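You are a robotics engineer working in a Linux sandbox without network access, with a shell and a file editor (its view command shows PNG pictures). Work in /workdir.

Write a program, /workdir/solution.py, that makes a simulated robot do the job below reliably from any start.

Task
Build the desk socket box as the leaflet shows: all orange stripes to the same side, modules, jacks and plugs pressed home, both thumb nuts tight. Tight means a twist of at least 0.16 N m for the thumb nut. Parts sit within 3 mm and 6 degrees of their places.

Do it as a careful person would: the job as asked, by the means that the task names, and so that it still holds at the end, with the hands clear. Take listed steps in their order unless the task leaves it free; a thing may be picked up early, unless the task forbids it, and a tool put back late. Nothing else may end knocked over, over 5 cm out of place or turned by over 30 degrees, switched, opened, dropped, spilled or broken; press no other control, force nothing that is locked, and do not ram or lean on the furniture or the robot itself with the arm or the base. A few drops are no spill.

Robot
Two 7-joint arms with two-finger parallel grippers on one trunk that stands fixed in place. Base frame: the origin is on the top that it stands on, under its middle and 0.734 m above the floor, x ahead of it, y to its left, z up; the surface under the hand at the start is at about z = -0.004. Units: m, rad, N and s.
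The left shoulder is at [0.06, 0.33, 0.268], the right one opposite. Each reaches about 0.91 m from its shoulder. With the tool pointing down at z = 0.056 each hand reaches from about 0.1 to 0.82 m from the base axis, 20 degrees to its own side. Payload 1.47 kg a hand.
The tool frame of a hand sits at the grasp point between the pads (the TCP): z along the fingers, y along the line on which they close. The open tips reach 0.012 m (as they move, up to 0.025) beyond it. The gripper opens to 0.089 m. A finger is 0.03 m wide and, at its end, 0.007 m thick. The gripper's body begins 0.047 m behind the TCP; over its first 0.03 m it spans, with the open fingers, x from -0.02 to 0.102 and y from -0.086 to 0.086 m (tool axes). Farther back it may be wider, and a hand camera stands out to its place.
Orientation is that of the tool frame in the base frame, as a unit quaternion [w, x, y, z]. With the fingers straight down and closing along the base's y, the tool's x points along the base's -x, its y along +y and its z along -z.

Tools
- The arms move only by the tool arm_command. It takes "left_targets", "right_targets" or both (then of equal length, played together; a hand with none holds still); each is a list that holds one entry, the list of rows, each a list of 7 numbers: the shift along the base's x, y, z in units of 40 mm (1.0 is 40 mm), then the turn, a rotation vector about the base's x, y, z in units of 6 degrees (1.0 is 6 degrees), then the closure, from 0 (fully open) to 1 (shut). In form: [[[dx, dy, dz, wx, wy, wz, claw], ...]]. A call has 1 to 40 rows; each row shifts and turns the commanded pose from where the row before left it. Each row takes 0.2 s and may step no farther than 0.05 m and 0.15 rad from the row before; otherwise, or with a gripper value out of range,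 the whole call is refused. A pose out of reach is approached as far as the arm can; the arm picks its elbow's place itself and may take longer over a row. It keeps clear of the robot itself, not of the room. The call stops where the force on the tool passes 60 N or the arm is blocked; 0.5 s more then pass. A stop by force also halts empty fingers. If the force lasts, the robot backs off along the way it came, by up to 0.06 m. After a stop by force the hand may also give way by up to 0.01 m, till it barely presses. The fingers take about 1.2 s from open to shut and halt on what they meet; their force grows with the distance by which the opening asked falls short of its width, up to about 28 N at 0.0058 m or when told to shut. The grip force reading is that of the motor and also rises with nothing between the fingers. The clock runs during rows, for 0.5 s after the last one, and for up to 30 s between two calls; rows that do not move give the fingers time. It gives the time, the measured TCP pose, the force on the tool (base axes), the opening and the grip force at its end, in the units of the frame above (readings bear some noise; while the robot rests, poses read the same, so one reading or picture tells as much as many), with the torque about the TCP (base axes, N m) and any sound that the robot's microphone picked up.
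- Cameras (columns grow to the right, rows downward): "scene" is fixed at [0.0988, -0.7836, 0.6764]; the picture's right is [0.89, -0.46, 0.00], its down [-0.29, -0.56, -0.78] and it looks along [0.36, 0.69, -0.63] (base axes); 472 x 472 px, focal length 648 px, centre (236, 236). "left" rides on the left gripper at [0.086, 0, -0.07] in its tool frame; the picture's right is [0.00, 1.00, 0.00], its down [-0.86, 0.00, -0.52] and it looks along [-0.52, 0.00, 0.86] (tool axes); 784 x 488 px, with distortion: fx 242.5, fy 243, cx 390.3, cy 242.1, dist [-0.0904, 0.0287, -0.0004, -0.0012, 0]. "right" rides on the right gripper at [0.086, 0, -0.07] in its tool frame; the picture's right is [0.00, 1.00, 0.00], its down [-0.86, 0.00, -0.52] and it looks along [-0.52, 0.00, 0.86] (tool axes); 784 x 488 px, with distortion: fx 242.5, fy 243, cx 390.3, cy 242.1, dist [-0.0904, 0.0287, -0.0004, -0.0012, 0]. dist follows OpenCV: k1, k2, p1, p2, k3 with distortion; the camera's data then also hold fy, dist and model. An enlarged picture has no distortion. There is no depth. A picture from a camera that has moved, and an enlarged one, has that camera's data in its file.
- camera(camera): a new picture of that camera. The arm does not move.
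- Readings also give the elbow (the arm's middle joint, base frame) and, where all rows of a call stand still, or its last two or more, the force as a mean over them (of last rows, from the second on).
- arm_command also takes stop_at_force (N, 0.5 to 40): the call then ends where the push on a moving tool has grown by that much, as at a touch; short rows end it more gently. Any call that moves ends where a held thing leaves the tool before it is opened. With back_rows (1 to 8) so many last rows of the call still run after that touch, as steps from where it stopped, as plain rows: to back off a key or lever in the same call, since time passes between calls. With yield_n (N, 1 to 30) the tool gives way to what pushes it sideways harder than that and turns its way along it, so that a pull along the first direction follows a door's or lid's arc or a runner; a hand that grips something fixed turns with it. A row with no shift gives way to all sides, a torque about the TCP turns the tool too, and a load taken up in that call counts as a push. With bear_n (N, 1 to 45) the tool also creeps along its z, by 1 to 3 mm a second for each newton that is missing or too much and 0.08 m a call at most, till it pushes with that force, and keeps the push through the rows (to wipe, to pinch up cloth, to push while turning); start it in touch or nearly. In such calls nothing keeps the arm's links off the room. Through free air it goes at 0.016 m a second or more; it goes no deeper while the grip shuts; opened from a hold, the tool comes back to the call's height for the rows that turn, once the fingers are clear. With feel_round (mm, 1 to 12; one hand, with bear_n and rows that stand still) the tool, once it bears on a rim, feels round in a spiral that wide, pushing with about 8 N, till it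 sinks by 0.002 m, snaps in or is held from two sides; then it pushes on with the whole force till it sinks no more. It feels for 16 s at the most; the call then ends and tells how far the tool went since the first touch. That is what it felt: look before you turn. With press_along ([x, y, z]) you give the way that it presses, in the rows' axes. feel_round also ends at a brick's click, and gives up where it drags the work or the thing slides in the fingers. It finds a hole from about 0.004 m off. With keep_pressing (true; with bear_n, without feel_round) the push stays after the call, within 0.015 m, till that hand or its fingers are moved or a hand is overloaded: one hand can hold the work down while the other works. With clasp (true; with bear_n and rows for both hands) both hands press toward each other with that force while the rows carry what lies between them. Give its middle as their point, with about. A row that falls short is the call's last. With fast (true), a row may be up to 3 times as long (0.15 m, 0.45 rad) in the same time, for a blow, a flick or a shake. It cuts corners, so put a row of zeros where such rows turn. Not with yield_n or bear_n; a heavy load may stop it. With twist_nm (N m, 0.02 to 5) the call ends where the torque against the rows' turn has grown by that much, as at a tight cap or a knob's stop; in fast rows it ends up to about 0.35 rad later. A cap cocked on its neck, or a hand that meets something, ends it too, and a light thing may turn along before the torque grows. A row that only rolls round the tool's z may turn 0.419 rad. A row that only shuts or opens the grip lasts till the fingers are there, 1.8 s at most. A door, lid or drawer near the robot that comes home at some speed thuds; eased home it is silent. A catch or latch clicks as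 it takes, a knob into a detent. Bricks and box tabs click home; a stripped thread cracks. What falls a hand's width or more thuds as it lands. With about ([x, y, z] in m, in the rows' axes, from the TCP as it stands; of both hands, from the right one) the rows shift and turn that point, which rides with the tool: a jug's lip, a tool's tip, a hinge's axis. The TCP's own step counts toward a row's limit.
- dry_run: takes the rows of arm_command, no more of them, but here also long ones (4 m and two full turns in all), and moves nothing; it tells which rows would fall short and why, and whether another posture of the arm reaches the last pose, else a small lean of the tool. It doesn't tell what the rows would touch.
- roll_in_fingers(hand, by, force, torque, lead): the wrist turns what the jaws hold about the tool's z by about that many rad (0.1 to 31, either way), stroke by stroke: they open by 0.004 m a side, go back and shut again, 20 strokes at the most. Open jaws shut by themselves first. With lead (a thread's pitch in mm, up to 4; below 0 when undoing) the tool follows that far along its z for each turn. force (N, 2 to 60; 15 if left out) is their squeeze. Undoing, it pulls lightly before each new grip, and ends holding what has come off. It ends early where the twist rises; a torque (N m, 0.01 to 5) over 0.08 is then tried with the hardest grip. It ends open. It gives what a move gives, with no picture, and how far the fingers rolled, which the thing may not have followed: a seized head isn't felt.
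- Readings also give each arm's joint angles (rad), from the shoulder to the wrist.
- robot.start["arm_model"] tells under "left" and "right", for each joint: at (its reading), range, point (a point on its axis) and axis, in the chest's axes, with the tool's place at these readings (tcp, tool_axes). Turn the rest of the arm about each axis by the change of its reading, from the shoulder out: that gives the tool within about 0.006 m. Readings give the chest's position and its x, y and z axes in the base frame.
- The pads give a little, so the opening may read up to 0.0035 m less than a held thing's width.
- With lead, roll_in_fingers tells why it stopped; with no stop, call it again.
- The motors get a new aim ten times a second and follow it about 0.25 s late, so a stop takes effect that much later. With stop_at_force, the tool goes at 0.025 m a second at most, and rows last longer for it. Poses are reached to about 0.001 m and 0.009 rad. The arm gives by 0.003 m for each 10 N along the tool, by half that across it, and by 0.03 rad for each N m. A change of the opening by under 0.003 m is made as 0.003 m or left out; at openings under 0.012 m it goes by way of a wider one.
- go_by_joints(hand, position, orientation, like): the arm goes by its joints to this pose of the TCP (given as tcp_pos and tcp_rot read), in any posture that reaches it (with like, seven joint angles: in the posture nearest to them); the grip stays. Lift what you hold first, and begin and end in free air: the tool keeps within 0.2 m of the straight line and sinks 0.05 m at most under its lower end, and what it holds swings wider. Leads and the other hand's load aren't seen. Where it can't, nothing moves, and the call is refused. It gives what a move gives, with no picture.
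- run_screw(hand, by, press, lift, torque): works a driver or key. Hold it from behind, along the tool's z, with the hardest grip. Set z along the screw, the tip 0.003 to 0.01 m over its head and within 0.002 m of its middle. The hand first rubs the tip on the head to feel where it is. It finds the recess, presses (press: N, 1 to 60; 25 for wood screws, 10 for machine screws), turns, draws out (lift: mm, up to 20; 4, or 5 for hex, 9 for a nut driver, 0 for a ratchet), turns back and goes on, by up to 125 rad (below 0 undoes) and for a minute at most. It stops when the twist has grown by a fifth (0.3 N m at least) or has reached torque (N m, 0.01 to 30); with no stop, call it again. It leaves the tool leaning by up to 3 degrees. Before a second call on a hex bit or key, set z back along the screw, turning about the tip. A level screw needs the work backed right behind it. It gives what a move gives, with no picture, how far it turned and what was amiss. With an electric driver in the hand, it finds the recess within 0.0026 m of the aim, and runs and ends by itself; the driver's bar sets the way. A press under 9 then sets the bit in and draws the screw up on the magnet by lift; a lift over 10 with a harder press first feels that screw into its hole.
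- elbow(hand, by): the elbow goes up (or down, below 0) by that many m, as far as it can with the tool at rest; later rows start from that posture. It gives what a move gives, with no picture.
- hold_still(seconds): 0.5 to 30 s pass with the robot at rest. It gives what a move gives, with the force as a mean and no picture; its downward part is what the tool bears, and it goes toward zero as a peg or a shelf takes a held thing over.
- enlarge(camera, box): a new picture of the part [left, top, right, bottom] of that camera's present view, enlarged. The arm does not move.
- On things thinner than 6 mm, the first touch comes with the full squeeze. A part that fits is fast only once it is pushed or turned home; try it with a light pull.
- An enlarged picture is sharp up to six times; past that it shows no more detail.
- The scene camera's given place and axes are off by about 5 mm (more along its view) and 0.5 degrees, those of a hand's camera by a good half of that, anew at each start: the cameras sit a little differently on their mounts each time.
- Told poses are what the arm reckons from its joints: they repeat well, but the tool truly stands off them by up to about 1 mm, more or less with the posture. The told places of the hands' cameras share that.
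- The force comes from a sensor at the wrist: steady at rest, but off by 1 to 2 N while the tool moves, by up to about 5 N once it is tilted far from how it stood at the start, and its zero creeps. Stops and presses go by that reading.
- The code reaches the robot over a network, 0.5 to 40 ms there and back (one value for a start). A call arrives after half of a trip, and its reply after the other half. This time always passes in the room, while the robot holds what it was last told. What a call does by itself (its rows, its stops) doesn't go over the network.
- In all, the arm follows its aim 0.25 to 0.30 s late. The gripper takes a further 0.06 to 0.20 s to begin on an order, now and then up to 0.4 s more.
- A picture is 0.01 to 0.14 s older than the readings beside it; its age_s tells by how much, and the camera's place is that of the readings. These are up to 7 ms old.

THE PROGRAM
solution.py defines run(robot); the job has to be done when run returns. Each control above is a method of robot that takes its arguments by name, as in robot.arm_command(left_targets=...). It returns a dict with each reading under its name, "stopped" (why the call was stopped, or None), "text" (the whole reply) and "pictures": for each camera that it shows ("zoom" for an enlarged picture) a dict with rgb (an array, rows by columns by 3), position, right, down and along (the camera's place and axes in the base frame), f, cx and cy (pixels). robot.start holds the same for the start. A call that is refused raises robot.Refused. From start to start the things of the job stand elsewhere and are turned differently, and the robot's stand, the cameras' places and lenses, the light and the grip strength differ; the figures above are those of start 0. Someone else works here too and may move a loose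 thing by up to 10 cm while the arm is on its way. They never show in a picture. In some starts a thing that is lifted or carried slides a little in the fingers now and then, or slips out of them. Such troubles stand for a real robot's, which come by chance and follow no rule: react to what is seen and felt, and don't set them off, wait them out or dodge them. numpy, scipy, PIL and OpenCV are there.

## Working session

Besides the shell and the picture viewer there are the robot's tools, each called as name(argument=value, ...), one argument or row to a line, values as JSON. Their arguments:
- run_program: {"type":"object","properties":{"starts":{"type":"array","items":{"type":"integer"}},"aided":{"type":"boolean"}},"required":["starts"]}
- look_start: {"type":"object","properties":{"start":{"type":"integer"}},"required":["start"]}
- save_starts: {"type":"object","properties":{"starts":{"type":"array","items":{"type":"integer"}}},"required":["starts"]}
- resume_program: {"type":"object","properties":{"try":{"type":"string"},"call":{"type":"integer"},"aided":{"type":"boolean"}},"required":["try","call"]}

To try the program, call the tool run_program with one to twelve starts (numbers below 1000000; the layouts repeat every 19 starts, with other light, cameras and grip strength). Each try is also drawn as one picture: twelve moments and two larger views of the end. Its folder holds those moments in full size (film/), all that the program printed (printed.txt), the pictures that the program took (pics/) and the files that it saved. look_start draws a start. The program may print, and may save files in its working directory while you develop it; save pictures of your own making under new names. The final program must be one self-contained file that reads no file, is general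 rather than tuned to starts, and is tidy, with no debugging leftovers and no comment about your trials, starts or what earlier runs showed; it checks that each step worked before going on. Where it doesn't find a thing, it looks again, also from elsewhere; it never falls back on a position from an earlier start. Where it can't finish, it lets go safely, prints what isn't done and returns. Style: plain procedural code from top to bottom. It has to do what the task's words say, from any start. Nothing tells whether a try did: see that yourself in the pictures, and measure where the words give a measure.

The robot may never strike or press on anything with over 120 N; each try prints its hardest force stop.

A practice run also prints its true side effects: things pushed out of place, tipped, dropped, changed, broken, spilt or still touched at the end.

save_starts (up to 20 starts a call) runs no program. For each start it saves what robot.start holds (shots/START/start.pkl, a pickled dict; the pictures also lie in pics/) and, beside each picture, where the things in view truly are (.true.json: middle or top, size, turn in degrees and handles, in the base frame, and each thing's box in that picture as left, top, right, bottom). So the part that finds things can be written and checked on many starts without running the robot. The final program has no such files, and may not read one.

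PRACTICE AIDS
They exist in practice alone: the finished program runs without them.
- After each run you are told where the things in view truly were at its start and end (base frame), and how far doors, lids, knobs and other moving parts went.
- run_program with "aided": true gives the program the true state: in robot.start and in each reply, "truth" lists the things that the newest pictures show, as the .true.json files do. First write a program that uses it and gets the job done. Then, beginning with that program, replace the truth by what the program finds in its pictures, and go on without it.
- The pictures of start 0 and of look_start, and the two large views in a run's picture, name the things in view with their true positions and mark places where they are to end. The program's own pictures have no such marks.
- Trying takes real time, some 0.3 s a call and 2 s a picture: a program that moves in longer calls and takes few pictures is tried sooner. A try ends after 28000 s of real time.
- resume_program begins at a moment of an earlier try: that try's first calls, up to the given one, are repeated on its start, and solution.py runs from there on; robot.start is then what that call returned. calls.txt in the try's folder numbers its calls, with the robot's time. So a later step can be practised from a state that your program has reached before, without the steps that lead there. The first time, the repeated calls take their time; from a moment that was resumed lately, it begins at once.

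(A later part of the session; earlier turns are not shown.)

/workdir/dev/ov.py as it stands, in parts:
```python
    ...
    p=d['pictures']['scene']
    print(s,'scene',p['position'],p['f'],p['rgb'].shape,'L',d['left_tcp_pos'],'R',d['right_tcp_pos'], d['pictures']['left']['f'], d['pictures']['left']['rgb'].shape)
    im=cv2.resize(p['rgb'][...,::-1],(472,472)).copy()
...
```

View /workdir/v/a.png

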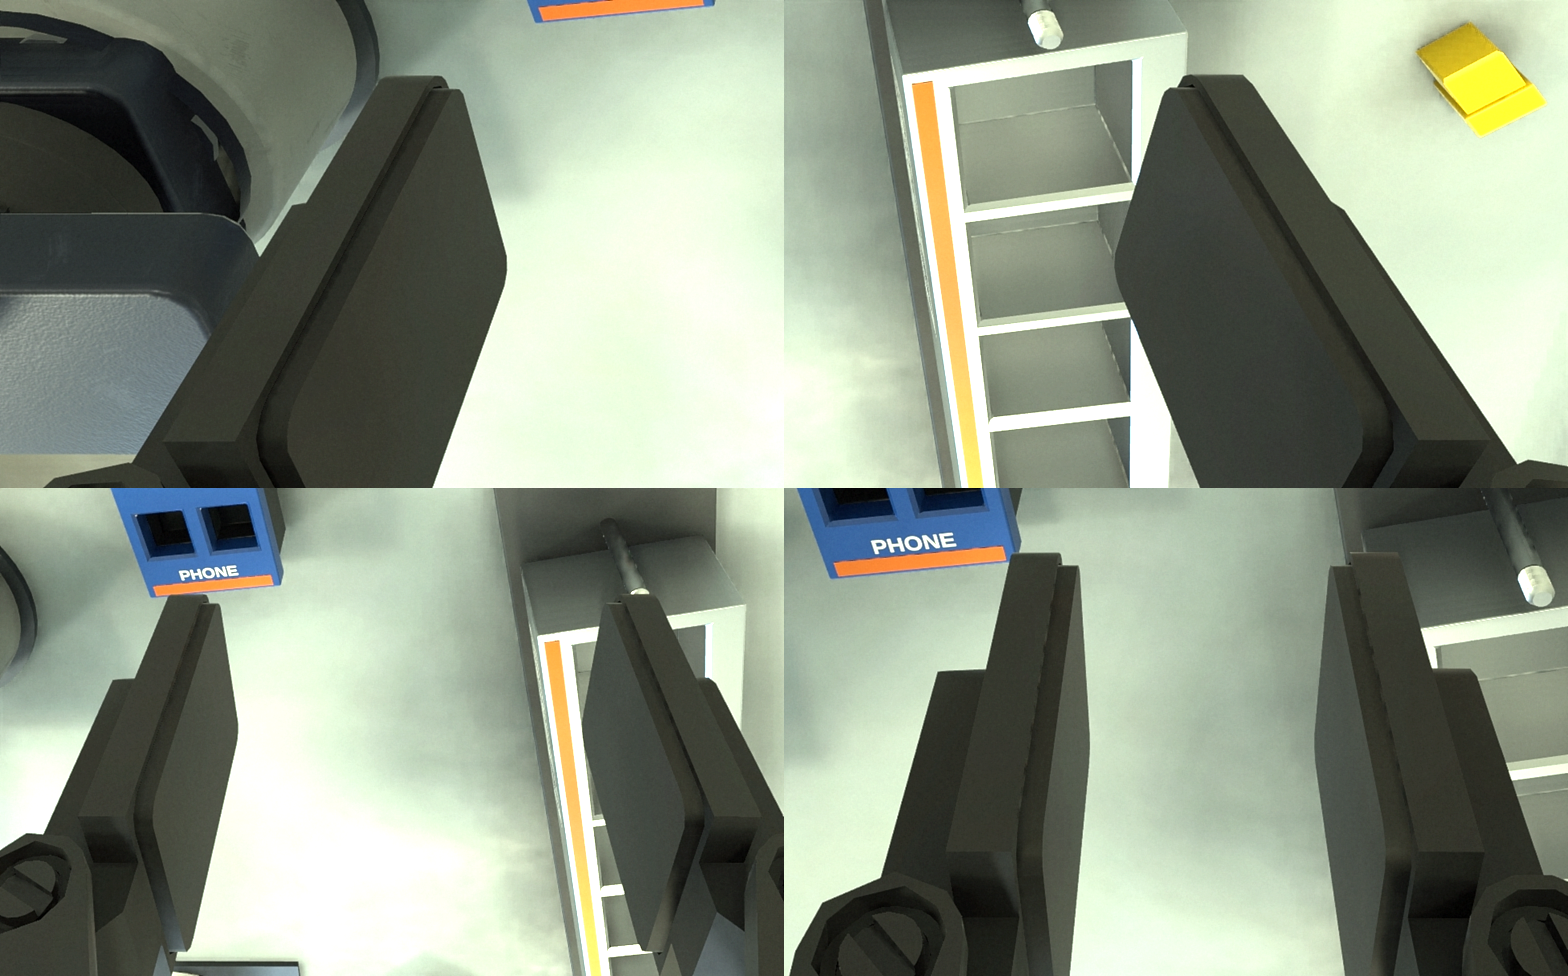

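```bash
mkdir -p /workdir/src; cd /workdir; cat > src/10_geometry.py <<'E'
# ---------------------------------------------------------------- poses

MM = 0.001
DEG = np.pi / 180
X, Y, Z = np.eye(3)


def unit(v):
    return v / np.maximum(np.linalg.norm(v, axis=-1, keepdims=True), 1e-12)


def turn(vector):
    return cv2.Rodrigues(np.asarray(vector, float))[0]


def turn_between(a, b):
    """The rotation vector that takes the axes of pose a to those of pose b."""
    return Rotation.from_matrix(b[:3, :3] @ a[:3, :3].T).as_rotvec()


def pose(axes=np.eye(3), place=(0, 0, 0)):
    t = np.eye(4)
    t[:3, :3], t[:3, 3] = axes, place
    return t


def inverse(t):
    return pose(t[:3, :3].T, -t[:3, :3].T @ t[:3, 3])


def shifted(t, by):
    return pose(t[:3, :3], t[:3, 3] + by)


def nudged(t, step, about):
    """Pose t shifted by step[:3] and turned by step[3:] about a point."""
    r = turn(step[3:])
    return pose(r @ t[:3, :3], about + r @ (t[:3, 3] - about) + step[:3])


def apply(t, points):
    return points @ t[:3, :3].T + t[:3, 3]


def wrap(angle):
    return (angle + np.pi) % (2 * np.pi) - np.pi


def corners(lo, hi):
    return np.array(list(itertools.product(*zip(lo, hi))))
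E
cat > src/30_fit.py <<'E'
# ---------------------------------------------------------------- fitting a shape to a picture

def camera_pose(picture):
    axes = np.array([picture["right"], picture["down"], picture["along"]], float).T
    u, _, vt = np.linalg.svd(axes)
    return pose(u @ vt, picture["position"])


def make_view(picture, camera):
    """An enlarged picture, balanced so that the grey desk top is neutral, with its camera."""
    rgb = np.asarray(picture["rgb"], np.float32)
    few = rgb[::6, ::6].reshape(-1, 3)
    tint = np.log((few + 4) / (few.mean(1, keepdims=True) + 4))
    plain = (np.abs(tint).max(1) < 0.2) & (few.mean(1) > 35) & (few.max(1) < 250)
    if plain.mean() > 0.1:
        rgb = rgb * np.exp(-np.median(tint[plain], 0)).astype(np.float32)
    levels = [cv2.GaussianBlur(rgb, (0, 0), 0.7)]
    for _ in range(3):
        levels.append(cv2.pyrDown(levels[-1]))
    return dict(levels=levels, camera=camera, f=float(picture["f"]), size=np.array(rgb.shape[1::-1]),
                centre=np.array([picture["cx"], picture["cy"]]) - 0.5, screens=[])


def project(view, points):
    c = apply(inverse(view["camera"]), points)
    return c[..., :2] / np.maximum(c[..., 2:], 0.01) * view["f"] + view["centre"]


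def onto_level(view, pixels, z):
    """Where the rays of these pixels meet the level plane at height z."""
    rays = np.concatenate([(pixels - view["centre"]) / view["f"], np.ones_like(pixels[..., :1])], -1)
    rays = rays @ view["camera"][:3, :3].T
    eye = view["camera"][:3, 3]
    return eye + rays * (z - eye[2]) / np.minimum(rays[..., 2:], -0.05)


def colours_at(view, pixels, level=0):
    at = (pixels / 2 ** level).astype(np.float32).reshape(len(pixels), -1, 2)
    found = cv2.remap(view["levels"][level], at, None, cv2.INTER_LINEAR, borderMode=cv2.BORDER_REPLICATE)
    return found.reshape(pixels.shape[:-1] + (3,))


def hidden(points, eye, t, boxes, grow):
    """Which points are hidden from the eye by the boxes of a shape at pose t."""
    back = inverse(t)
    start, towards = apply(back, points), apply(back, eye) - apply(back, points)
    length = np.linalg.norm(towards, axis=1, keepdims=True)
    rate = length / np.where(np.abs(towards) < 1e-9, 1e-9, towards)
    a = (boxes[None, :, 0] - grow - start[:, None]) * rate[:, None]
    b = (boxes[None, :, 1] + grow - start[:, None]) * rate[:, None]
    enter, leave = np.minimum(a, b).max(2), np.maximum(a, b).min(2)
    return ((leave > np.maximum(enter, 2.5 * MM if grow < 0 else 0)) & (enter < length)).any(1)


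def visible_points(view, shape, t, points):
    eye = view["camera"][:3, 3]
    pixels = project(view, points)
    good = ((pixels > 3) & (pixels < view["size"] - 4)).all(1)
    if len(shape["boxes"]):
        good &= ~hidden(points, eye, t, shape["boxes"], -0.4 * MM)
    for other, boxes in view["screens"]:
        good &= ~hidden(points, eye, other, boxes, 0.5 * MM)
    return good


def edge_samples(view, shape, t, about, spacing):
    """Points on the visible edges, with their outward normals and their rates of motion along these."""
    e, eye, r = shape["edges"], view["camera"][:3, 3], t[:3, :3]
    count = np.maximum(1, np.round(np.linalg.norm(e["b"] - e["a"], axis=1) / spacing)).astype(int)
    k = np.repeat(np.arange(len(count)), count)
    s = (np.arange(len(k)) - np.repeat(np.cumsum(count) - count, count) + 0.5) / count[k]
    points = apply(t, e["a"][k] + (e["b"] - e["a"])[k] * s[:, None])
    along, n1, n2 = unit(e["b"] - e["a"])[k] @ r.T, e["n1"][k] @ r.T, e["n2"][k] @ r.T
    ray = unit(eye - points)
    f1, f2, printed = (n1 * ray).sum(1), (n2 * ray).sum(1), e["printed"][k]
    crease = (np.minimum(f1, f2) > 0) & ~printed
    side = unit(np.cross(ray, along))
    side *= np.where((side * np.where(printed[:, None], n2, n1 + n2)).sum(1) < 0, -1, 1)[:, None]
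    bevel = e["bevel"][k, None]
    points = points + bevel * (np.where(crease[:, None], unit(n1 + n2), side) - n1 - n2)
    good = np.where(printed, f1 > 0.15, np.where(crease, np.minimum(f1, f2) > 0.2, np.maximum(f1, f2) > 0.05))
    good &= (np.abs((ray * along).sum(1)) < 0.97) & visible_points(view, shape, t, points)
    points, along, side, crease, k, s = (v[good] for v in (points, along, side, crease, k, s))
    pixels = project(view, points)
    tangent = unit(project(view, points + 1e-4 * along) - pixels)
    normal = tangent[:, ::-1] * [-1, 1]
    rate = ((project(view, points + 1e-4 * side) - pixels) * normal).sum(1, keepdims=True) / 1e-4
    pull = side * np.abs(rate)
    return dict(pixels=pixels, tangent=tangent, normal=normal * np.sign(rate), scale=np.abs(rate[:, 0]),
                rates=np.hstack([pull, np.cross(points - about, pull)]), points=points, edge=k, at=s,
                contrast=e["contrast"][k] * ~crease[:, None], weight=e["weight"][k] * np.where(crease, 0.5, 1))


def edge_strength(view, samples, reach, step, spacing):
    """How much the picture looks like each edge, at steps along its normal; from 0 to 1."""
    level = int(np.clip(np.floor(np.log2(max(step, 1)) + 0.3), 0, 3))
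    offsets = np.arange(-reach - 1, reach + 2) * step
    width = np.minimum(samples["scale"] * spacing * 0.3, 6 * step)[:, None, None]
    line = samples["pixels"][:, None] + offsets[None, :, None] * samples["normal"][:, None]
    rgb = sum(colours_at(view, line + j * width * samples["tangent"][:, None], level) for j in (-1, 0, 1)) / 3
    light = cv2.blur(rgb.mean(2), (7, 1))[:, 1:-1, None] + 15
    slope = (rgb[:, :-2] - rgb[:, 2:]) / light
    signed = (slope * samples["contrast"][:, None]).sum(2)
    strength = np.where(samples["contrast"].any(1)[:, None], np.maximum(signed, 0), np.linalg.norm(slope, axis=2) * 0.7)
    return strength / (strength + 0.15)


def search_pose(view, shape, t, about, span, spacing, tries):
    """The best of many poses within span (three shifts, three turns) of t, and its score."""
    samples = edge_samples(view, shape, t, about, spacing)
    if len(samples["pixels"]) < 6:
        return t, 0.0
    steps = SPREAD[:tries] * span
    moves = steps @ samples["rates"].T
    step = max(1.0, np.percentile(np.abs(moves[:50]), 80) / 5)
    reach = int(np.abs(moves).max() / step) + 2
    strength = edge_strength(view, samples, reach, step, spacing).astype(np.float32)
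    strength = cv2.GaussianBlur(strength, (5, 1), 0.8) - 0.5 * cv2.blur(strength, (13, 1))
    found = strength[np.arange(len(strength)), np.rint(moves / step).astype(int) + reach]
    scores = found @ samples["weight"] / samples["weight"].sum() - 0.01 * (SPREAD[:tries] ** 2).mean(1)
    best = int(np.argmax(scores))
    return nudged(t, steps[best], about), float(scores[best])


def edge_offsets(view, samples, gate, spacing):
    """How far, in pixels, the nearest fitting edge of the picture lies from each sample, and its strength."""
    gate = max(2.0, gate * np.median(samples["scale"]))
    reach = int(gate) + 2
    strength = edge_strength(view, samples, reach, 1.0, spacing)
    offsets = np.arange(1 - reach, reach)
    before, middle, after = strength[:, :-2], strength[:, 1:-1], strength[:, 2:]
    peaks = middle * ((middle >= before) & (middle > after)) * np.exp(-(offsets / gate) ** 2)
    i, j = np.arange(len(peaks)), peaks.argmax(1)
    a, b, c = (v[i, j] / (1.001 - v[i, j]) for v in (before, middle, after))
    return offsets[j] + np.clip(0.5 * (a - c) / np.minimum(a - 2 * b + c, -1e-6), -0.5, 0.5), middle[i, j] * (peaks[i, j] > 0)


def polish_pose(views, shapes, t, about, sigma, prior, spacing, gates):
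    """Least squares on the edges in all views, held to the prior pose by sigma; also the share of edges met."""
    share = 0.0
    for gate in gates:
        rates, offsets, weights, total = [], [], [], 0.0
        for view, shape in zip(views, shapes):
            samples = edge_samples(view, shape, t, apply(t, about), spacing)
            if len(samples["pixels"]) < 4:
                continue
            offset, strength = edge_offsets(view, samples, gate, spacing)
            noise = np.maximum(0.4 * gate * samples["scale"], 0.8)
            rates.append(samples["rates"] / noise[:, None])
            offsets.append(offset / noise)
            weights.append(samples["weight"] * np.clip((strength - 0.08) / 0.3, 0, 1))
            total += samples["weight"].sum()
        if not rates:
            return t, 0.0
        rates, offsets, weights = np.vstack(rates), np.concatenate(offsets), np.concatenate(weights)
        away = np.concatenate([apply(t, about) - apply(prior, about), turn_between(prior, t)])
        step = np.zeros(6)
        for _ in range(4):
            w = weights / (1 + (offsets - rates @ step) ** 2) ** 1.5
            step = np.linalg.solve(rates.T * w @ rates + np.diag(sigma ** -2.0), rates.T * w @ offsets - away / sigma ** 2)
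        share = float(weights @ (np.abs(offsets - rates @ step) < 1.6) / total)
        t = nudged(t, step, apply(t, about))
    return t, share


def fit_pose(view, shape, guess, span, sigma=None):
    """The pose of a shape within about span of the guess, and the share of its edges that were found."""
    span = np.asarray(span, float)
    sigma = np.maximum(span if sigma is None else np.asarray(sigma, float), 1e-5)
    t, about, spacing = guess, shape["middle"], shape["spacing"]
    pixel = np.linalg.norm(apply(t, about) - view["camera"][:3, 3]) / view["f"]
    while True:
        t, _ = search_pose(view, shape, t, apply(t, about), span, 1.5 * spacing, 2500)
        if span[:3].max() < max(1.6 * MM, 4 * pixel):
            break
        span = span * 0.4
    return polish_pose([view], [shape], t, about, sigma, guess, spacing, (0.7 * MM, 0.5 * MM, 0.35 * MM))


SPREAD = np.vstack([np.zeros(6), 2 * qmc.Halton(6, seed=0).random(4000) - 1])
E
cat > src/00_head.py <<'E'
"""Builds the desk socket box: modules, jacks, end caps, thumb nuts and plugs, in the leaflet's order."""
import itertools

import cv2
import numpy as np
from scipy.spatial.transform import Rotation
from scipy.stats import qmc
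E
cat > dev/lib.py <<'E'
import glob, os
def load(*pats, ns=None):
    ns = {} if ns is None else ns
    for f in sorted(glob.glob('/workdir/src/*.py')):
        if not pats or any(os.path.basename(f).startswith(p) for p in pats):
            exec(compile(open(f).read(), f, 'exec'), ns)
    return ns
E
cat > dev/ortho.py <<'E'
import sys; sys.path.insert(0,'/workdir/dev')
import lib, pickle; lib.load('00','10','30',ns=globals())
D=pickle.load(open('runs/010_start8/data.pkl','rb'))
def ortho(view,T,z,xr,yr,res):
    xs=np.arange(xr[0],xr[1],res); ys=np.arange(yr[1],yr[0],-res)
    P=np.stack(list(np.meshgrid(xs,ys))+[np.full((len(ys),len(xs)),z)],-1)*MM
    im=colours_at(view,project(view,apply(T,P)))
    im=np.clip(im[...,::-1]*1.4,0,255).astype(np.uint8).copy()
    for x in range(int(np.ceil(xr[0]/5))*5,int(xr[1]),5):
        c=int((x-xr[0])/res); cv2.line(im,(c,0),(c,6),(0,255,255)); 
        if x%10==0: cv2.putText(im,str(x),(c-8,18),0,.35,(0,255,255))
    for y in range(int(np.ceil(yr[0]/5))*5,int(yr[1]),5):
        r=int((yr[1]-y)/res); cv2.line(im,(0,r),(6,r),(0,255,255))
        if y%10==0: cv2.putText(im,str(y),(8,r+4),0,.35,(0,255,255))
    return im
if __name__=='__main__':
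  out=[];seen=set()
  for d in D:
    t=d['t']
    if t is None or d['tag']=='housing' or 'jack' in d['tag'] or (d['tag'],tuple(t['centre'])) in seen or t['tilt']>5 or 'stick' in d['tag']: continue
    seen.add((d['tag'],tuple(t['centre'])))
    v=make_view(d['pic'],camera_pose(d['pic']))
    T=pose(turn(Z*t['yaw']*DEG),[t['centre'][0],t['centre'][1],t['foot_top_z'][0]])
    out.append(ortho(v,T,40 if 'cap' in d['tag'] else 32,(-36,36),(-36,36),0.16))
  while len(out)%4: out.append(out[0]*0)
  cv2.imwrite('v/a.png',np.vstack([np.hstack(out[i:i+4]) for i in range(0,len(out),4)]))
E
python3 dev/ortho.py
```

```text
(no output)
```

View /workdir/v/a.png

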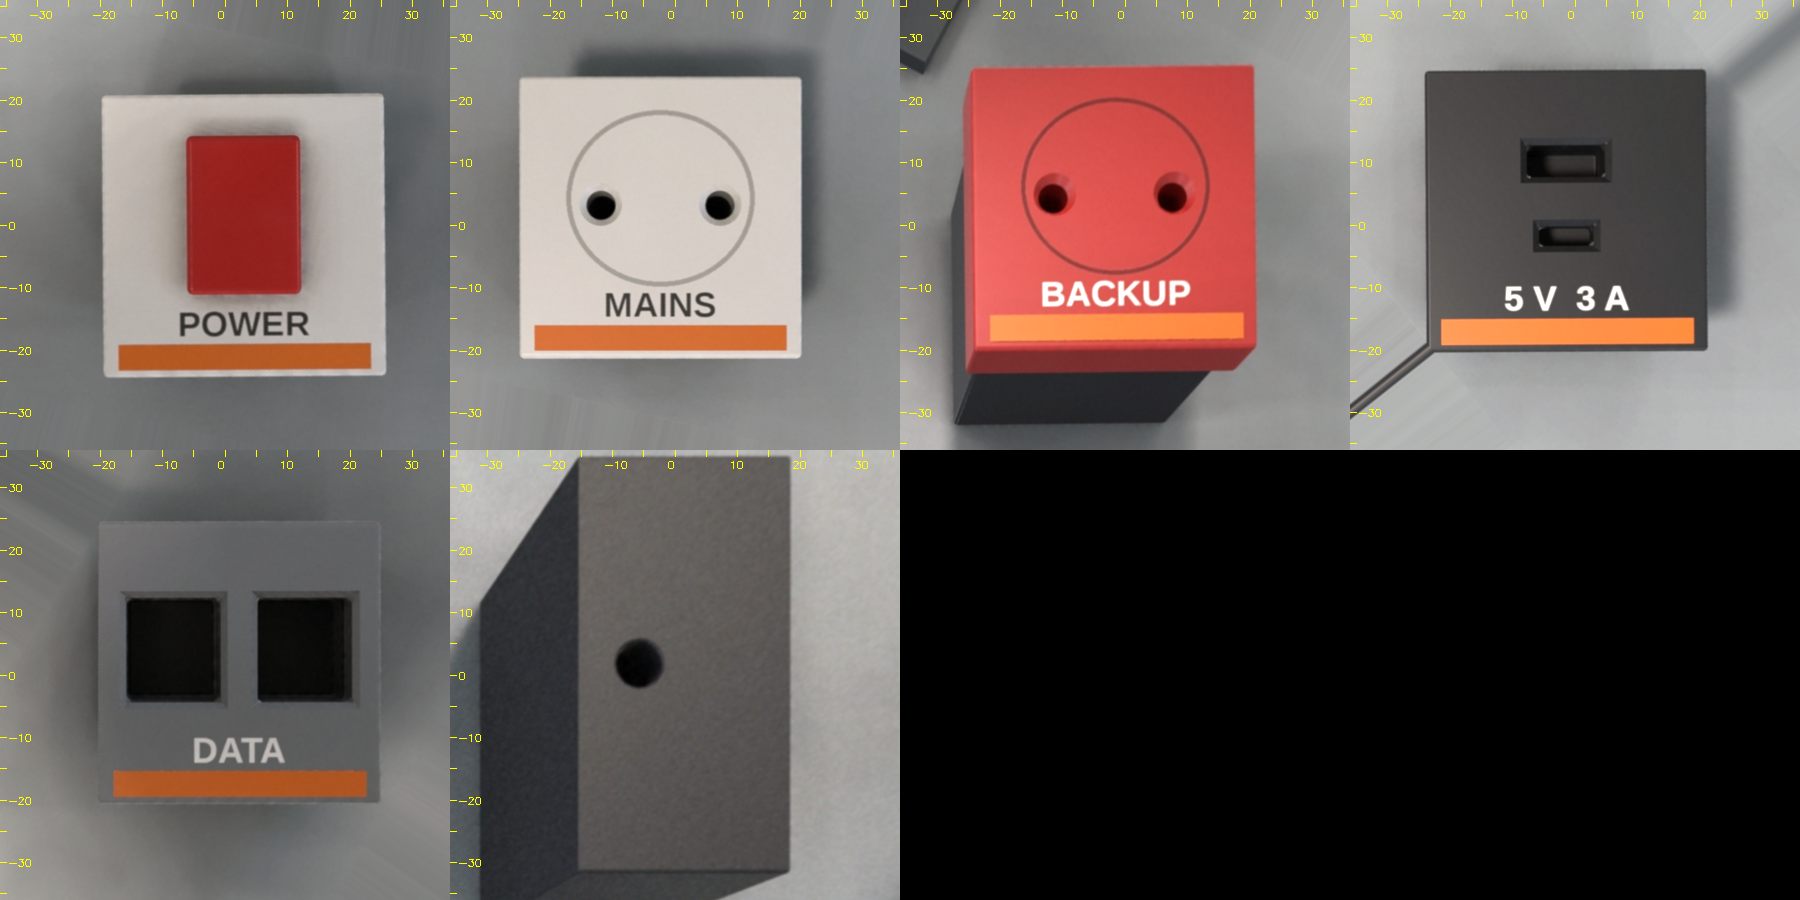

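```bash
cd /workdir; cat > dev/o2.py <<'E'
exec(open('dev/ortho.py').read().split("if __name__")[0])
hs=[d for d in D if d['tag']=='housing']
t=hs[0]['t']; T=pose(turn(Z*t['yaw']*DEG),[t['centre'][0],t['centre'][1],t['foot_top_z'][0]])
rows=[]
for d,xr in ((hs[2],(80,200)),(hs[5],(-200,-80))):
    v=make_view(d['pic'],camera_pose(d['pic'])); print(apply(inverse(T),v['camera'][:3,3]))
    rows.append(ortho(v,T,43,xr,(-45,45),0.15))
top=np.hstack(rows)
ims=[]
for s in (8,9,14):
  for d in pickle.load(open(f'runs/010_start{s}/data.pkl','rb')):
    if d['tag'] in('stick light','tablet charger','power adaptor') and s==14: ims.append(cv2.resize(np.clip(d['pic']['rgb'][:,92:692,::-1]*1.4,0,255).astype(np.uint8),(400,325)))
while len(ims)<8: ims.append(ims[0]*0)
cv2.imwrite('v/a.png',np.vstack([top[:,:1600],np.hstack(ims[:4]),np.hstack(ims[4:8])]))
E
python3 dev/o2.py
```

```text
[ 0.19213573 -0.01412066  0.1905    ]
[-0.19197756  0.01388617  0.1902    ]
```

View /workdir/v/a.png

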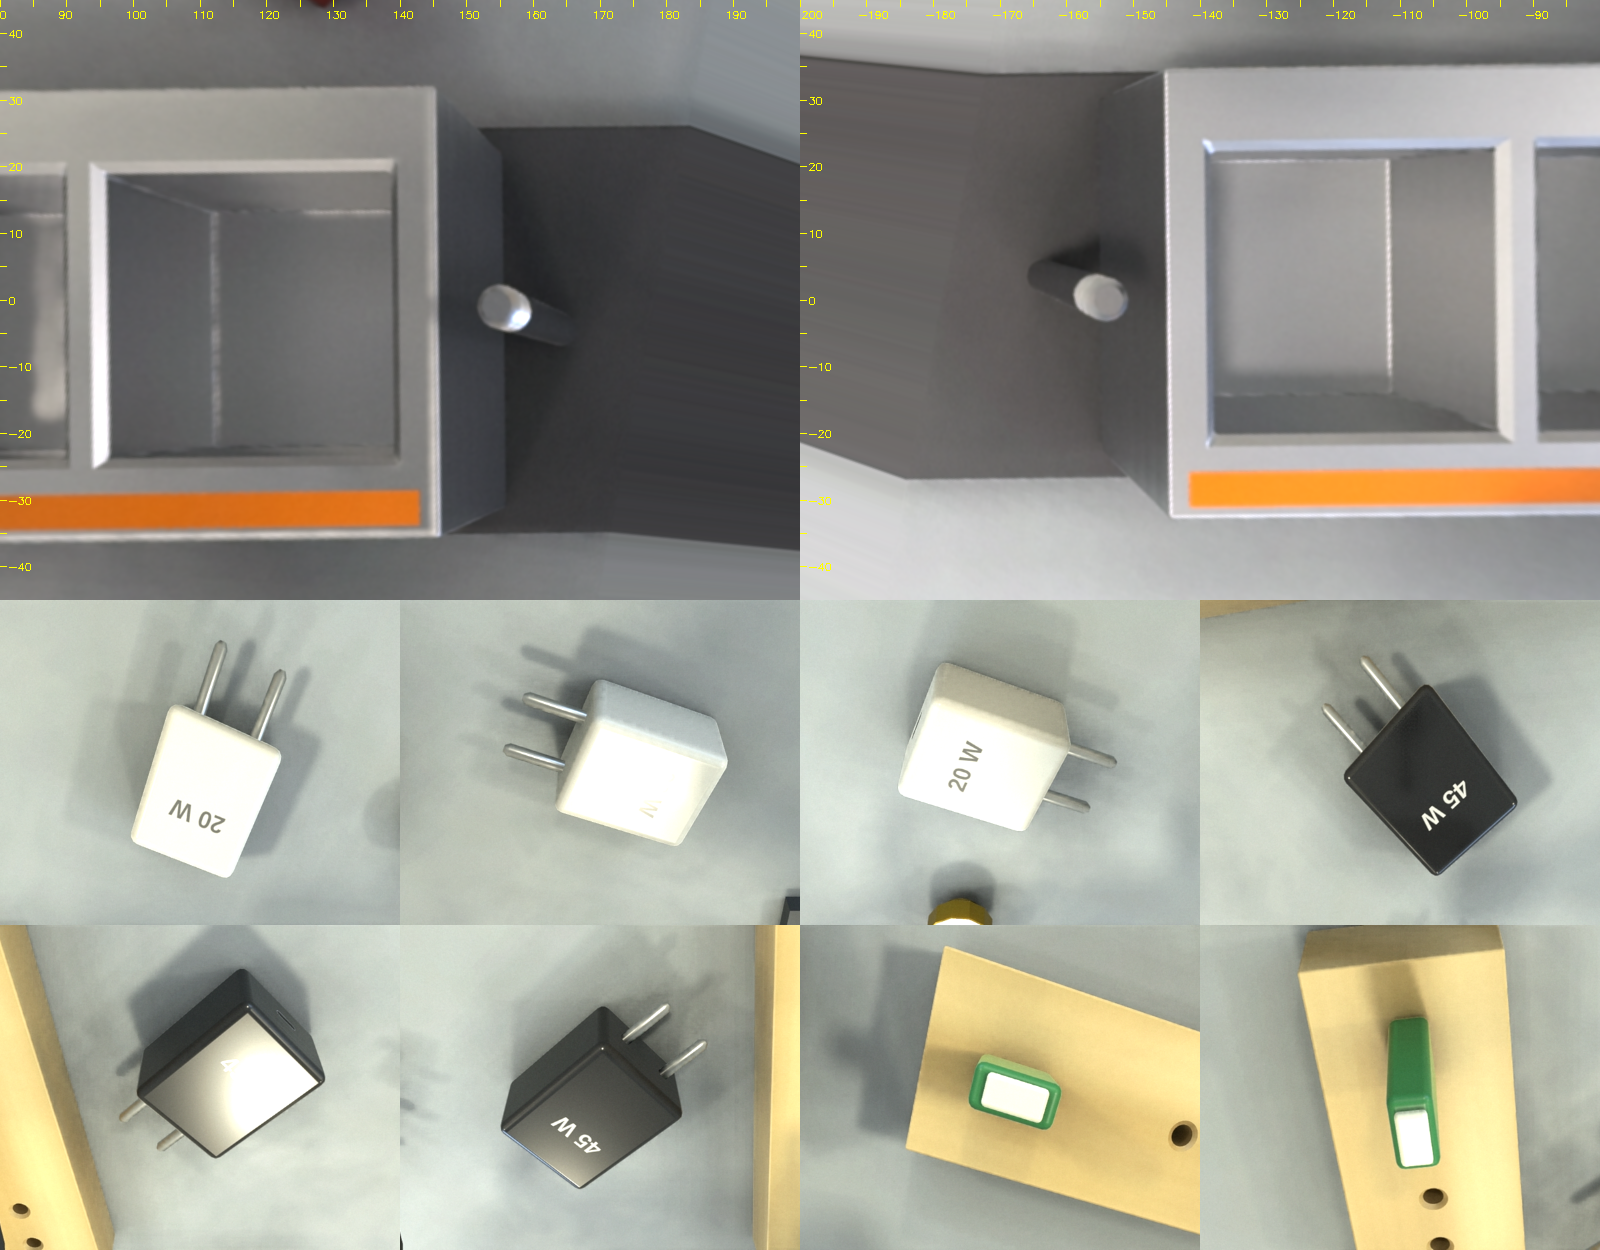

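```bash
cd /workdir; cat > src/20_build.py <<'E'
# ---------------------------------------------------------------- shapes, in millimetres

PAINT = dict(desk=(110, 110, 110), steel=(150, 150, 150), grey=(85, 85, 88), white=(190, 190, 185), black=(38, 38, 38),
             hole=(10, 10, 10), orange=(190, 95, 35), red=(160, 48, 48), blue=(42, 70, 135), yellow=(185, 150, 35),
             green=(50, 120, 55), purple=(88, 50, 135), brass=(180, 135, 40))


def contrast(inside, outside):
    """The change of colour to expect across an edge; zeros where it may go either way."""
    a, b = np.array(PAINT[inside], float), np.array(PAINT[outside], float)
    tint = (a - a.mean()) / (a.mean() + 30) - (b - b.mean()) / (b.mean() + 30)
    if np.linalg.norm(tint) > 0.25:
        return unit(tint) * 1.3
    return np.sign(a.mean() - b.mean()) * np.full(3, 0.45) * (abs(np.log(a.mean() / b.mean())) > 0.8)


def edge(a, b, n1, n2, change, bevel=0.0, printed=False, weight=1.0):
    return dict(a=np.multiply(a, MM), b=np.multiply(b, MM), n1=unit(np.array(n1, float)), n2=unit(np.array(n2, float)),
                contrast=change, bevel=bevel * MM, printed=printed, weight=weight)


def block(x, y, z, paint, bevel=0.0, behind="desk", weight=1.0):
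    """A box from its three spans; a single number stands for a span either way from zero."""
    lo, hi = np.array([(-s, s) if np.isscalar(s) else s for s in (x, y, z)], float).T
    edges, axes = [], np.eye(3)
    for i, s, t in itertools.product(range(3), (-1, 1), (-1, 1)):
        j, k = (i + 1) % 3, (i + 2) % 3
        if hi[i] - lo[i] > 2 * bevel + 1.5:
            at = (lo + hi) / 2 + (s * axes[j] + t * axes[k]) * (hi - lo) / 2
            half = axes[i] * ((hi[i] - lo[i]) / 2 - bevel - 0.3)
            edges.append(edge(at - half, at + half, s * axes[j], t * axes[k], contrast(paint, behind), bevel, False, weight))
    return dict(boxes=[np.array([lo, hi]) * MM], paints=[paint], edges=edges)


def outline(middle, half, z, sides):
    """Ends and outward direction of each side of a rectangle or regular polygon."""
    angles = (np.arange(sides + 1) + 0.5) * 2 * np.pi / sides
    ring = np.column_stack([np.cos(angles), np.sin(angles)]) * (np.sqrt(2) if sides == 4 else 1) * half + middle
    ring = np.column_stack([ring, np.full(sides + 1, z)])
    return [(a, b, unit(np.cross(b - a, Z))) for a, b in zip(ring, ring[1:])]


def marking(middle, half, z, paint, ground, sides=4, weight=1.0, face=Z):
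    return dict(edges=[edge(a, b, face, out, contrast(paint, ground), 0, True, weight)
                       for a, b, out in outline(middle, half, z, sides)])


def opening(middle, half, z, chamfer, paint, ground, sides=4, weight=1.0):
    """A hole in a top face, with the outer and the inner edge of its chamfer."""
    edges = [edge(a, b, Z, out, np.zeros(3), 0, True, 0.5 * weight) for a, b, out in outline(middle, np.add(half, chamfer), z, sides)]
    edges += [edge(a, b, Z - 1.3 * out, out, contrast(paint, ground), 0, True, weight) for a, b, out in outline(middle, half, z - chamfer, sides)]
    return dict(edges=edges)


def disc(radius, z, paint, sides=12):
    edges = [edge(a, b, face, out, contrast(paint, "desk"))
             for height, face in zip(z, (-Z, Z)) for a, b, out in outline((0, 0), radius, height, sides)]
    ring = outline((0, 0), radius, z[0], sides)
    edges += [edge(b, b + Z * (z[1] - z[0]), n1, n2, contrast(paint, "desk"), weight=0.5)
              for (_, b, n1), (_, _, n2) in zip(ring, ring[1:] + ring[:1])]
    boxes = [np.array([[-a, -b, z[0]], [a, b, z[1]]]) * MM for a, b in radius * np.array([[0.87, 0.5], [0.5, 0.87]])]
    return dict(boxes=boxes, paints=[paint] * 2, edges=edges)


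def shape_of(spacing, *pieces):
    edges = [e for p in pieces for e in p["edges"]]
    boxes = np.array([b for p in pieces for b in p.get("boxes", [])]).reshape(-1, 2, 3)
    ends = np.array([e[k] for e in edges for k in "ab"] + list(boxes.reshape(-1, 3)))
    return dict(edges={k: np.array([e[k] for e in edges]) for k in edges[0]}, boxes=boxes, spacing=spacing * MM,
                paints=[c for p in pieces for c in p.get("paints", [])], lo=ends.min(0), hi=ends.max(0),
                middle=(ends.min(0) + ends.max(0)) / 2)
E
cat > dev/ba.py <<'E'
import sys; sys.path.insert(0,'/workdir/dev')
import lib, pickle, time; lib.load('00','10','20','30',ns=globals())
from scipy.optimize import least_squares
def tip_of(w): return 0.012+np.sqrt(.055**2-(w/2-.00895)**2)-.04204
P0=dict(f_y=0.,f_tip=0.,f_far=-15.,f_out=7.,f_near=16.,f_cx=15.1,f_cz=-0.9,
 h_x=145.,h_y=33.,h_z=45.5,h_sx=142.,h_sy=-29.,h_sh=2.5,h_p=47.,h_bx=20.5,h_by=20.5,h_c=1.6,h_pz=2.5,h_st=155.,
 m_b=20.,m_z=26.,m_sx=20.2,m_sy=-19.3,m_sh=2.0,m_bev=0.4,m_p=22.5,
 s_y=2.,s_r=2.25,s_c=1.1, d_x=10.5,d_y=2.,d_hx=7.5,d_hy=8.3,d_c=1.,u_y=8.,u_hx=6.2,u_hy=2.6,u_c=1.,u2_y=-4.,u2_hx=4.4,u2_hy=1.5,r_x=9.,r_y0=-9.3,r_y1=15.5,
 j_bx=7.25,j_by=8.,j_z=16.,j_hx=8.5,j_hy=9.5,j_bev=.6,j_bb=.3,j_top=24.,
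 c_x0=-10.,c_x1=24.,c_y=33.,c_r=3.9,c_bev=.3,
 t_x=18.,t_y=13.,t_z=19.,t_bev=2.5,a_x=20.,a_y=15.,a_z=19.,a_bev=2.5,p_r=2.,p_x=9.5,l_x=10.,l_y=5.,l_top=47.,l_bev=1.5,l_lx=7.,l_ly=3.3)
def fingers(P,w):
    tip=tip_of(w)/MM; dark=contrast('black','desk'); E=[]
    for s in(-1,1):
        y=s*(w/2/MM+P['f_y']); yo=s*(w/2/MM+P['f_out'])
        E.append(edge((-11,y,tip+P['f_tip']),(11,y,tip+P['f_tip']),-s*Y,Z,dark,0,True))
        E.append(edge((P['f_far'],y,tip-4),(P['f_far'],y,tip-34),-s*Y,-X,dark,0,True))
        E.append(edge((P['f_near'],yo,tip-5),(P['f_near'],yo,tip-18),X,s*Y,dark,0,True))
        E.append(edge((P['f_cx'],y+s*2.7,tip+P['f_cz']),(P['f_cx'],y+s*6.3,tip+P['f_cz']),X,Z,dark,0,True,3))
    return shape_of(2,dict(edges=E))
def housing(P):
    z=P['h_z']
    return shape_of(8,block(186,38,(0,P['h_pz']),'black',weight=.7),block(P['h_x'],P['h_y'],(P['h_pz'],z),'steel',.4,weight=.7),
      marking((0,P['h_sy']),(P['h_sx'],P['h_sh']),z,'orange','steel',weight=1.5),
      *[opening(((i-2.5)*P['h_p'],0),(P['h_bx'],P['h_by']),z,P['h_c'],'steel','steel',weight=.7) for i in range(6)],
      *[block((s*P['h_st']-3,s*P['h_st']+3),3,(3,54),'steel',3,weight=.4) for s in(-1,1)])
def module(P,paint,kind):
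    ps=[block(P['m_b'],P['m_b'],(0,P['m_z']),'black',weight=.7),block(P['m_p'],P['m_p'],(P['m_z'],32),paint,P['m_bev']),marking((0,P['m_sy']),(P['m_sx'],P['m_sh']),32,'orange',paint,weight=1.5)]
    if kind=='socket': ps+=[opening((s*9.5,P['s_y']),P['s_r'],32,P['s_c'],'hole',paint,8) for s in(-1,1)]
    if kind=='data': ps+=[opening((s*P['d_x'],P['d_y']),(P['d_hx'],P['d_hy']),32,P['d_c'],'hole',paint) for s in(-1,1)]
    if kind=='usb': ps+=[opening((0,P['u_y']),(P['u_hx'],P['u_hy']),32,P['u_c'],'hole',paint),opening((0,P['u2_y']),(P['u2_hx'],P['u2_hy']),32,P['u_c'],'hole',paint)]
    if kind=='switch': ps+=[block(P['r_x'],(P['r_y0'],P['r_y1']),(32,35),'red',.8,'white')]
    return shape_of(4,*ps)
def jack(P,paint): return shape_of(2,block(P['j_bx'],P['j_by'],(0,P['j_z']),paint,P['j_bb']),block(P['j_hx'],P['j_hy'],(P['j_z'],P['j_top']),paint,P['j_bev']))
def cap(P): return shape_of(4,block((P['c_x0'],P['c_x1']),P['c_y'],(0,40),'black',P['c_bev']),marking((0,0),P['c_r'],40,'hole','black',12,2))
def plug(P,k,paint,top): return shape_of(3,block(P[k+'_x'],P[k+'_y'],(P[k+'_z'],top),paint,P[k+'_bev']),*[block((s*P['p_x']-P['p_r'],s*P['p_x']+P['p_r']),P['p_r'],(0,21),'steel',P['p_r'],weight=.5) for s in(-1,1)])
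def light(P): return shape_of(2,block(P['l_x'],P['l_y'],(12,P['l_top']),'green',P['l_bev']),block(P['l_lx'],P['l_ly'],(46,48),'white',.4,'green'))
def draw(view,shape,t,gain=1.4,col=(0,255,0),im=None):
    if im is None: im=np.clip(view['levels'][0][...,::-1]*gain,0,255).astype(np.uint8).copy()
    s=edge_samples(view,shape,t,t[:3,3],shape['spacing']/2)
    for p in s['pixels']: cv2.circle(im,tuple(np.rint(p*4).astype(int)),4,col,-1,cv2.LINE_AA,2)
    return im
def observe(view,shape,t,gate):
    s=edge_samples(view,shape,t,t[:3,3],shape['spacing'])
    if len(s['pixels'])<4: return None
    o,st=edge_offsets(view,s,gate,shape['spacing']); e=shape['edges']; k=s['edge']
    base=e['a'][k]+(e['b']-e['a'])[k]*s['at'][:,None]
    off=apply(inverse(t),s['points'])-base; offd=off/np.maximum(e['bevel'][k],1e-9)[:,None]
    g=st>0.2
    return dict(k=k[g],at=s['at'][g],offd=offd[g]*(e['bevel'][k][g]>0)[:,None],target=(s['pixels']+o[:,None]*s['normal'])[g],normal=s['normal'][g],w=np.sqrt(s['weight']*np.clip((st-.08)/.3,0,1))[g],scale=s['scale'][g])
def resid(ob,view,cam,shape,t):
    e=shape['edges'];k=ob['k']
    p=apply(t,e['a'][k]+(e['b']-e['a'])[k]*ob['at'][:,None]+ob['offd']*e['bevel'][k][:,None])
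    return ((project(dict(view,camera=cam),p)-ob['target'])*ob['normal']).sum(1)*ob['w']
def tw(v): return pose(turn(v[3:]),v[:3])
E
cat > dev/ba1.py <<'E'
exec(open('/workdir/dev/ba.py').read())
P=dict(P0); sets=[]
for s in (8,9,14):
  D=pickle.load(open(f'runs/010_start{s}/data.pkl','rb'))
  for h in('left','right'):
    ds=[d for d in D if d['h']==h]
    Ks=[inverse(pose(d['R'],d['p']))@camera_pose(d['pic']) for d in ds]
    K=pose(Rotation.from_matrix([k[:3,:3] for k in Ks]).mean().as_matrix(),np.mean([k[:3,3] for k in Ks],0))
    fs=[d for d in ds if d['tag']=='finger'][:4]
    fv=[make_view(d['pic'],K) for d in fs]; sh=[fingers(P,d['w']) for d in fs]
    t,sc=search_pose(fv[2],sh[2],np.eye(4),np.zeros(3),np.array([5,5,5,0,0,0])*MM,2*MM,4000)
    t,sc=search_pose(fv[2],sh[2],t,np.zeros(3),np.array([2,2,2,10,10,10])*MM,2*MM,4000)
    t,share=polish_pose(fv,sh,t,np.zeros(3),np.array([4,4,4,8,8,8])*MM,np.eye(4),2*MM,np.array([1,.7,.5,.3,.2])*MM)
    mount=inverse(K)@inverse(t)@K
    print(s,h,'K',np.round(K[:3,3]/MM,2),'mount',np.round(mount[:3,3]/MM,2),np.round(turn_between(np.eye(4),mount)/DEG,2),round(share,2))
    H=[d for d in ds if d['tag']=='housing']; tr=H[0]['t']
    T=pose(turn(Z*tr['yaw']*DEG),[tr['centre'][0],tr['centre'][1],tr['foot_top_z'][0]]); T0=T
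    hv=[make_view(d['pic'],camera_pose(d['pic'])@mount) for d in H]
    for v in hv:
        T,share=fit_pose(v,housing(P),T0,np.array([3,3,3,1,1,20])*MM); print('   ',np.round((T[:3,3]-T0[:3,3])/MM,2),np.round(turn_between(T0,T)/DEG,2),round(share,2))
    sets.append(dict(s=s,h=h,K=K,mount=mount,fs=fs,H=H,T=T,ds=ds))
    if s==8 and h=='left':
        cv2.imwrite('v/a.png',np.vstack([np.hstack([draw(fv[i],sh[i],t) for i in(0,2)]),np.hstack([draw(hv[i],housing(P),T) for i in(1,2)])]))
pickle.dump(sets,open('dev/sets.pkl','wb'))
E
python3 dev/ba1.py
```

```text
8 left K [ 85.61  -0.1  -70.32] mount [-2.83 -0.54  2.36] [ 0.4  -0.06  0.06] 0.82
    [-1.66  2.5  -2.86] [0.   0.01 0.57] 0.74
    [ 0.92 -2.02 -2.18] [-0.02  0.03  0.5 ] 0.74
    [ 0.13 -2.05 -0.97] [-0.   -0.01  0.59] 0.67
    [ 0.35 -3.16 -1.36] [0.01 0.01 0.63] 0.66
    [-0.43  3.27 -1.36] [-0.01  0.01  0.59] 0.73
    [-0.03  1.52 -1.41] [ 0.   -0.01  0.59] 0.66
    [ 2.79 -3.67 -2.41] [-0.01 -0.02  0.45] 0.69
    [ 0.1   0.49 -1.44] [-0.01  0.    0.63] 0.76
8 right K [ 8.726e+01  1.000e-02 -6.972e+01] mount [-0.35 -1.21  2.27] [ 0.35 -0.02  0.07] 0.79
    [ 0.43 -3.41 -2.11] [-0.03  0.03  0.48] 0.76
    [-0.07  0.42  1.01] [ 0.   -0.    0.49] 0.72
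    [ 0.87 -2.13 -1.22] [ 0.   -0.01  0.48] 0.67
    [ 0.71 -4.17 -1.79] [0.   0.01 0.54] 0.7
    [-0.36  3.42 -1.49] [-0.01  0.    0.45] 0.69
    [-0.15  1.72 -1.37] [-0.01 -0.01  0.53] 0.54
    [-1.62 -0.63  2.62] [-0.02  0.04  0.42] 0.63
    [ 0.84 -1.04 -1.49] [-0.02 -0.01  0.48] 0.66
    [-0.31  2.86 -0.59] [0.04 0.04 0.56] 0.63
9 left K [ 8.565e+01 -5.000e-02 -7.034e+01] mount [ 2.31 -2.27  1.32] [ 0.29 -0.01 -0.  ] 0.83
    [-0.37  2.57 -2.96] [ 0.02  0.02 -0.  ] 0.8
    [ 1.48 -0.56 -2.41] [0.01 0.04 0.01] 0.73
    [ 0.7  -2.03 -1.16] [-0.   -0.01  0.04] 0.65
    [ 0.74 -4.3  -1.3 ] [0.01 0.01 0.03] 0.68
    [ 0.57  2.54 -1.64] [-0.02  0.    0.04] 0.72
    [ 0.48  1.67 -1.35] [ 0.01 -0.    0.  ] 0.66
    [-0.98  0.38  2.69] [-0.    0.11 -0.  ] 0.68
    [ 0.41  0.1  -1.04] [-0.01 -0.01  0.01] 0.66
9 right K [ 87.28   0.12 -69.7 ] mount [ 0.2   1.92 -2.15] [-0.17 -0.15  0.02] 0.81
    [-0.3   1.18 -1.41] [ 0.04  0.04 -0.02] 0.75
    [ 1.2   1.41 -1.88] [0.02 0.05 0.04] 0.74
    [ 0.71 -2.21 -1.37] [-0.   -0.01  0.05] 0.61
    [ 0.81 -3.46 -1.17] [ 0.02  0.   -0.02] 0.65
    [ 0.05  2.52 -1.36] [0. 0. 0.] 0.6
    [ 0.44  1.02 -0.51] [-0.   -0.   -0.04] 0.6
    [-0.78 -1.67  3.21] [-0.04  0.1  -0.06] 0.6
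    [ 1.6  -3.94 -1.53] [ 0.01 -0.   -0.1 ] 0.62
    [ 0.38  3.98 -0.85] [-0.01  0.    0.  ] 0.71
14 left K [ 8.562e+01 -7.000e-02 -7.036e+01] mount [ 0.56 -1.23  4.31] [-0.06  0.11 -0.21] 0.78
    [ 0.32 -1.07 -1.52] [ 0.02  0.02 -0.23] 0.71
    [ 0.99 -2.77 -2.59] [-0.01  0.05 -0.31] 0.73
    [ 1.09 -0.75 -1.22] [-0.01  0.   -0.22] 0.64
    [ 0.45  3.55 -1.69] [-0.02  0.01 -0.29] 0.7
    [ 1.35  2.98 -1.03] [ 0.   -0.01 -0.2 ] 0.6
    [-0.74  1.9   2.64] [ 0.05  0.1  -0.34] 0.61
    [ 0.89  1.65 -0.79] [-0.01  0.05 -0.29] 0.68
14 right K [ 87.24   0.12 -69.71] mount [-3.38  3.55  1.36] [ 0.19 -0.21 -0.3 ] 0.79
    [-1.18 -3.18 -1.33] [-0.    0.02 -0.13] 0.75
    [ 2.43  3.7  -2.27] [ 0.02  0.03 -0.07] 0.74
    [ 0.54 -1.57 -0.62] [ 0.01 -0.01 -0.15] 0.56
    [ 1.23  2.9  -0.83] [ 0.   -0.   -0.17] 0.63
    [ 0.94  2.06 -1.66] [ 0.   -0.03 -0.11] 0.6
    [-1.14 -0.79  3.54] [ 0.01  0.06 -0.08] 0.62
    [ 1.08  4.64 -0.23] [ 0.04 -0.   -0.2 ] 0.78
```

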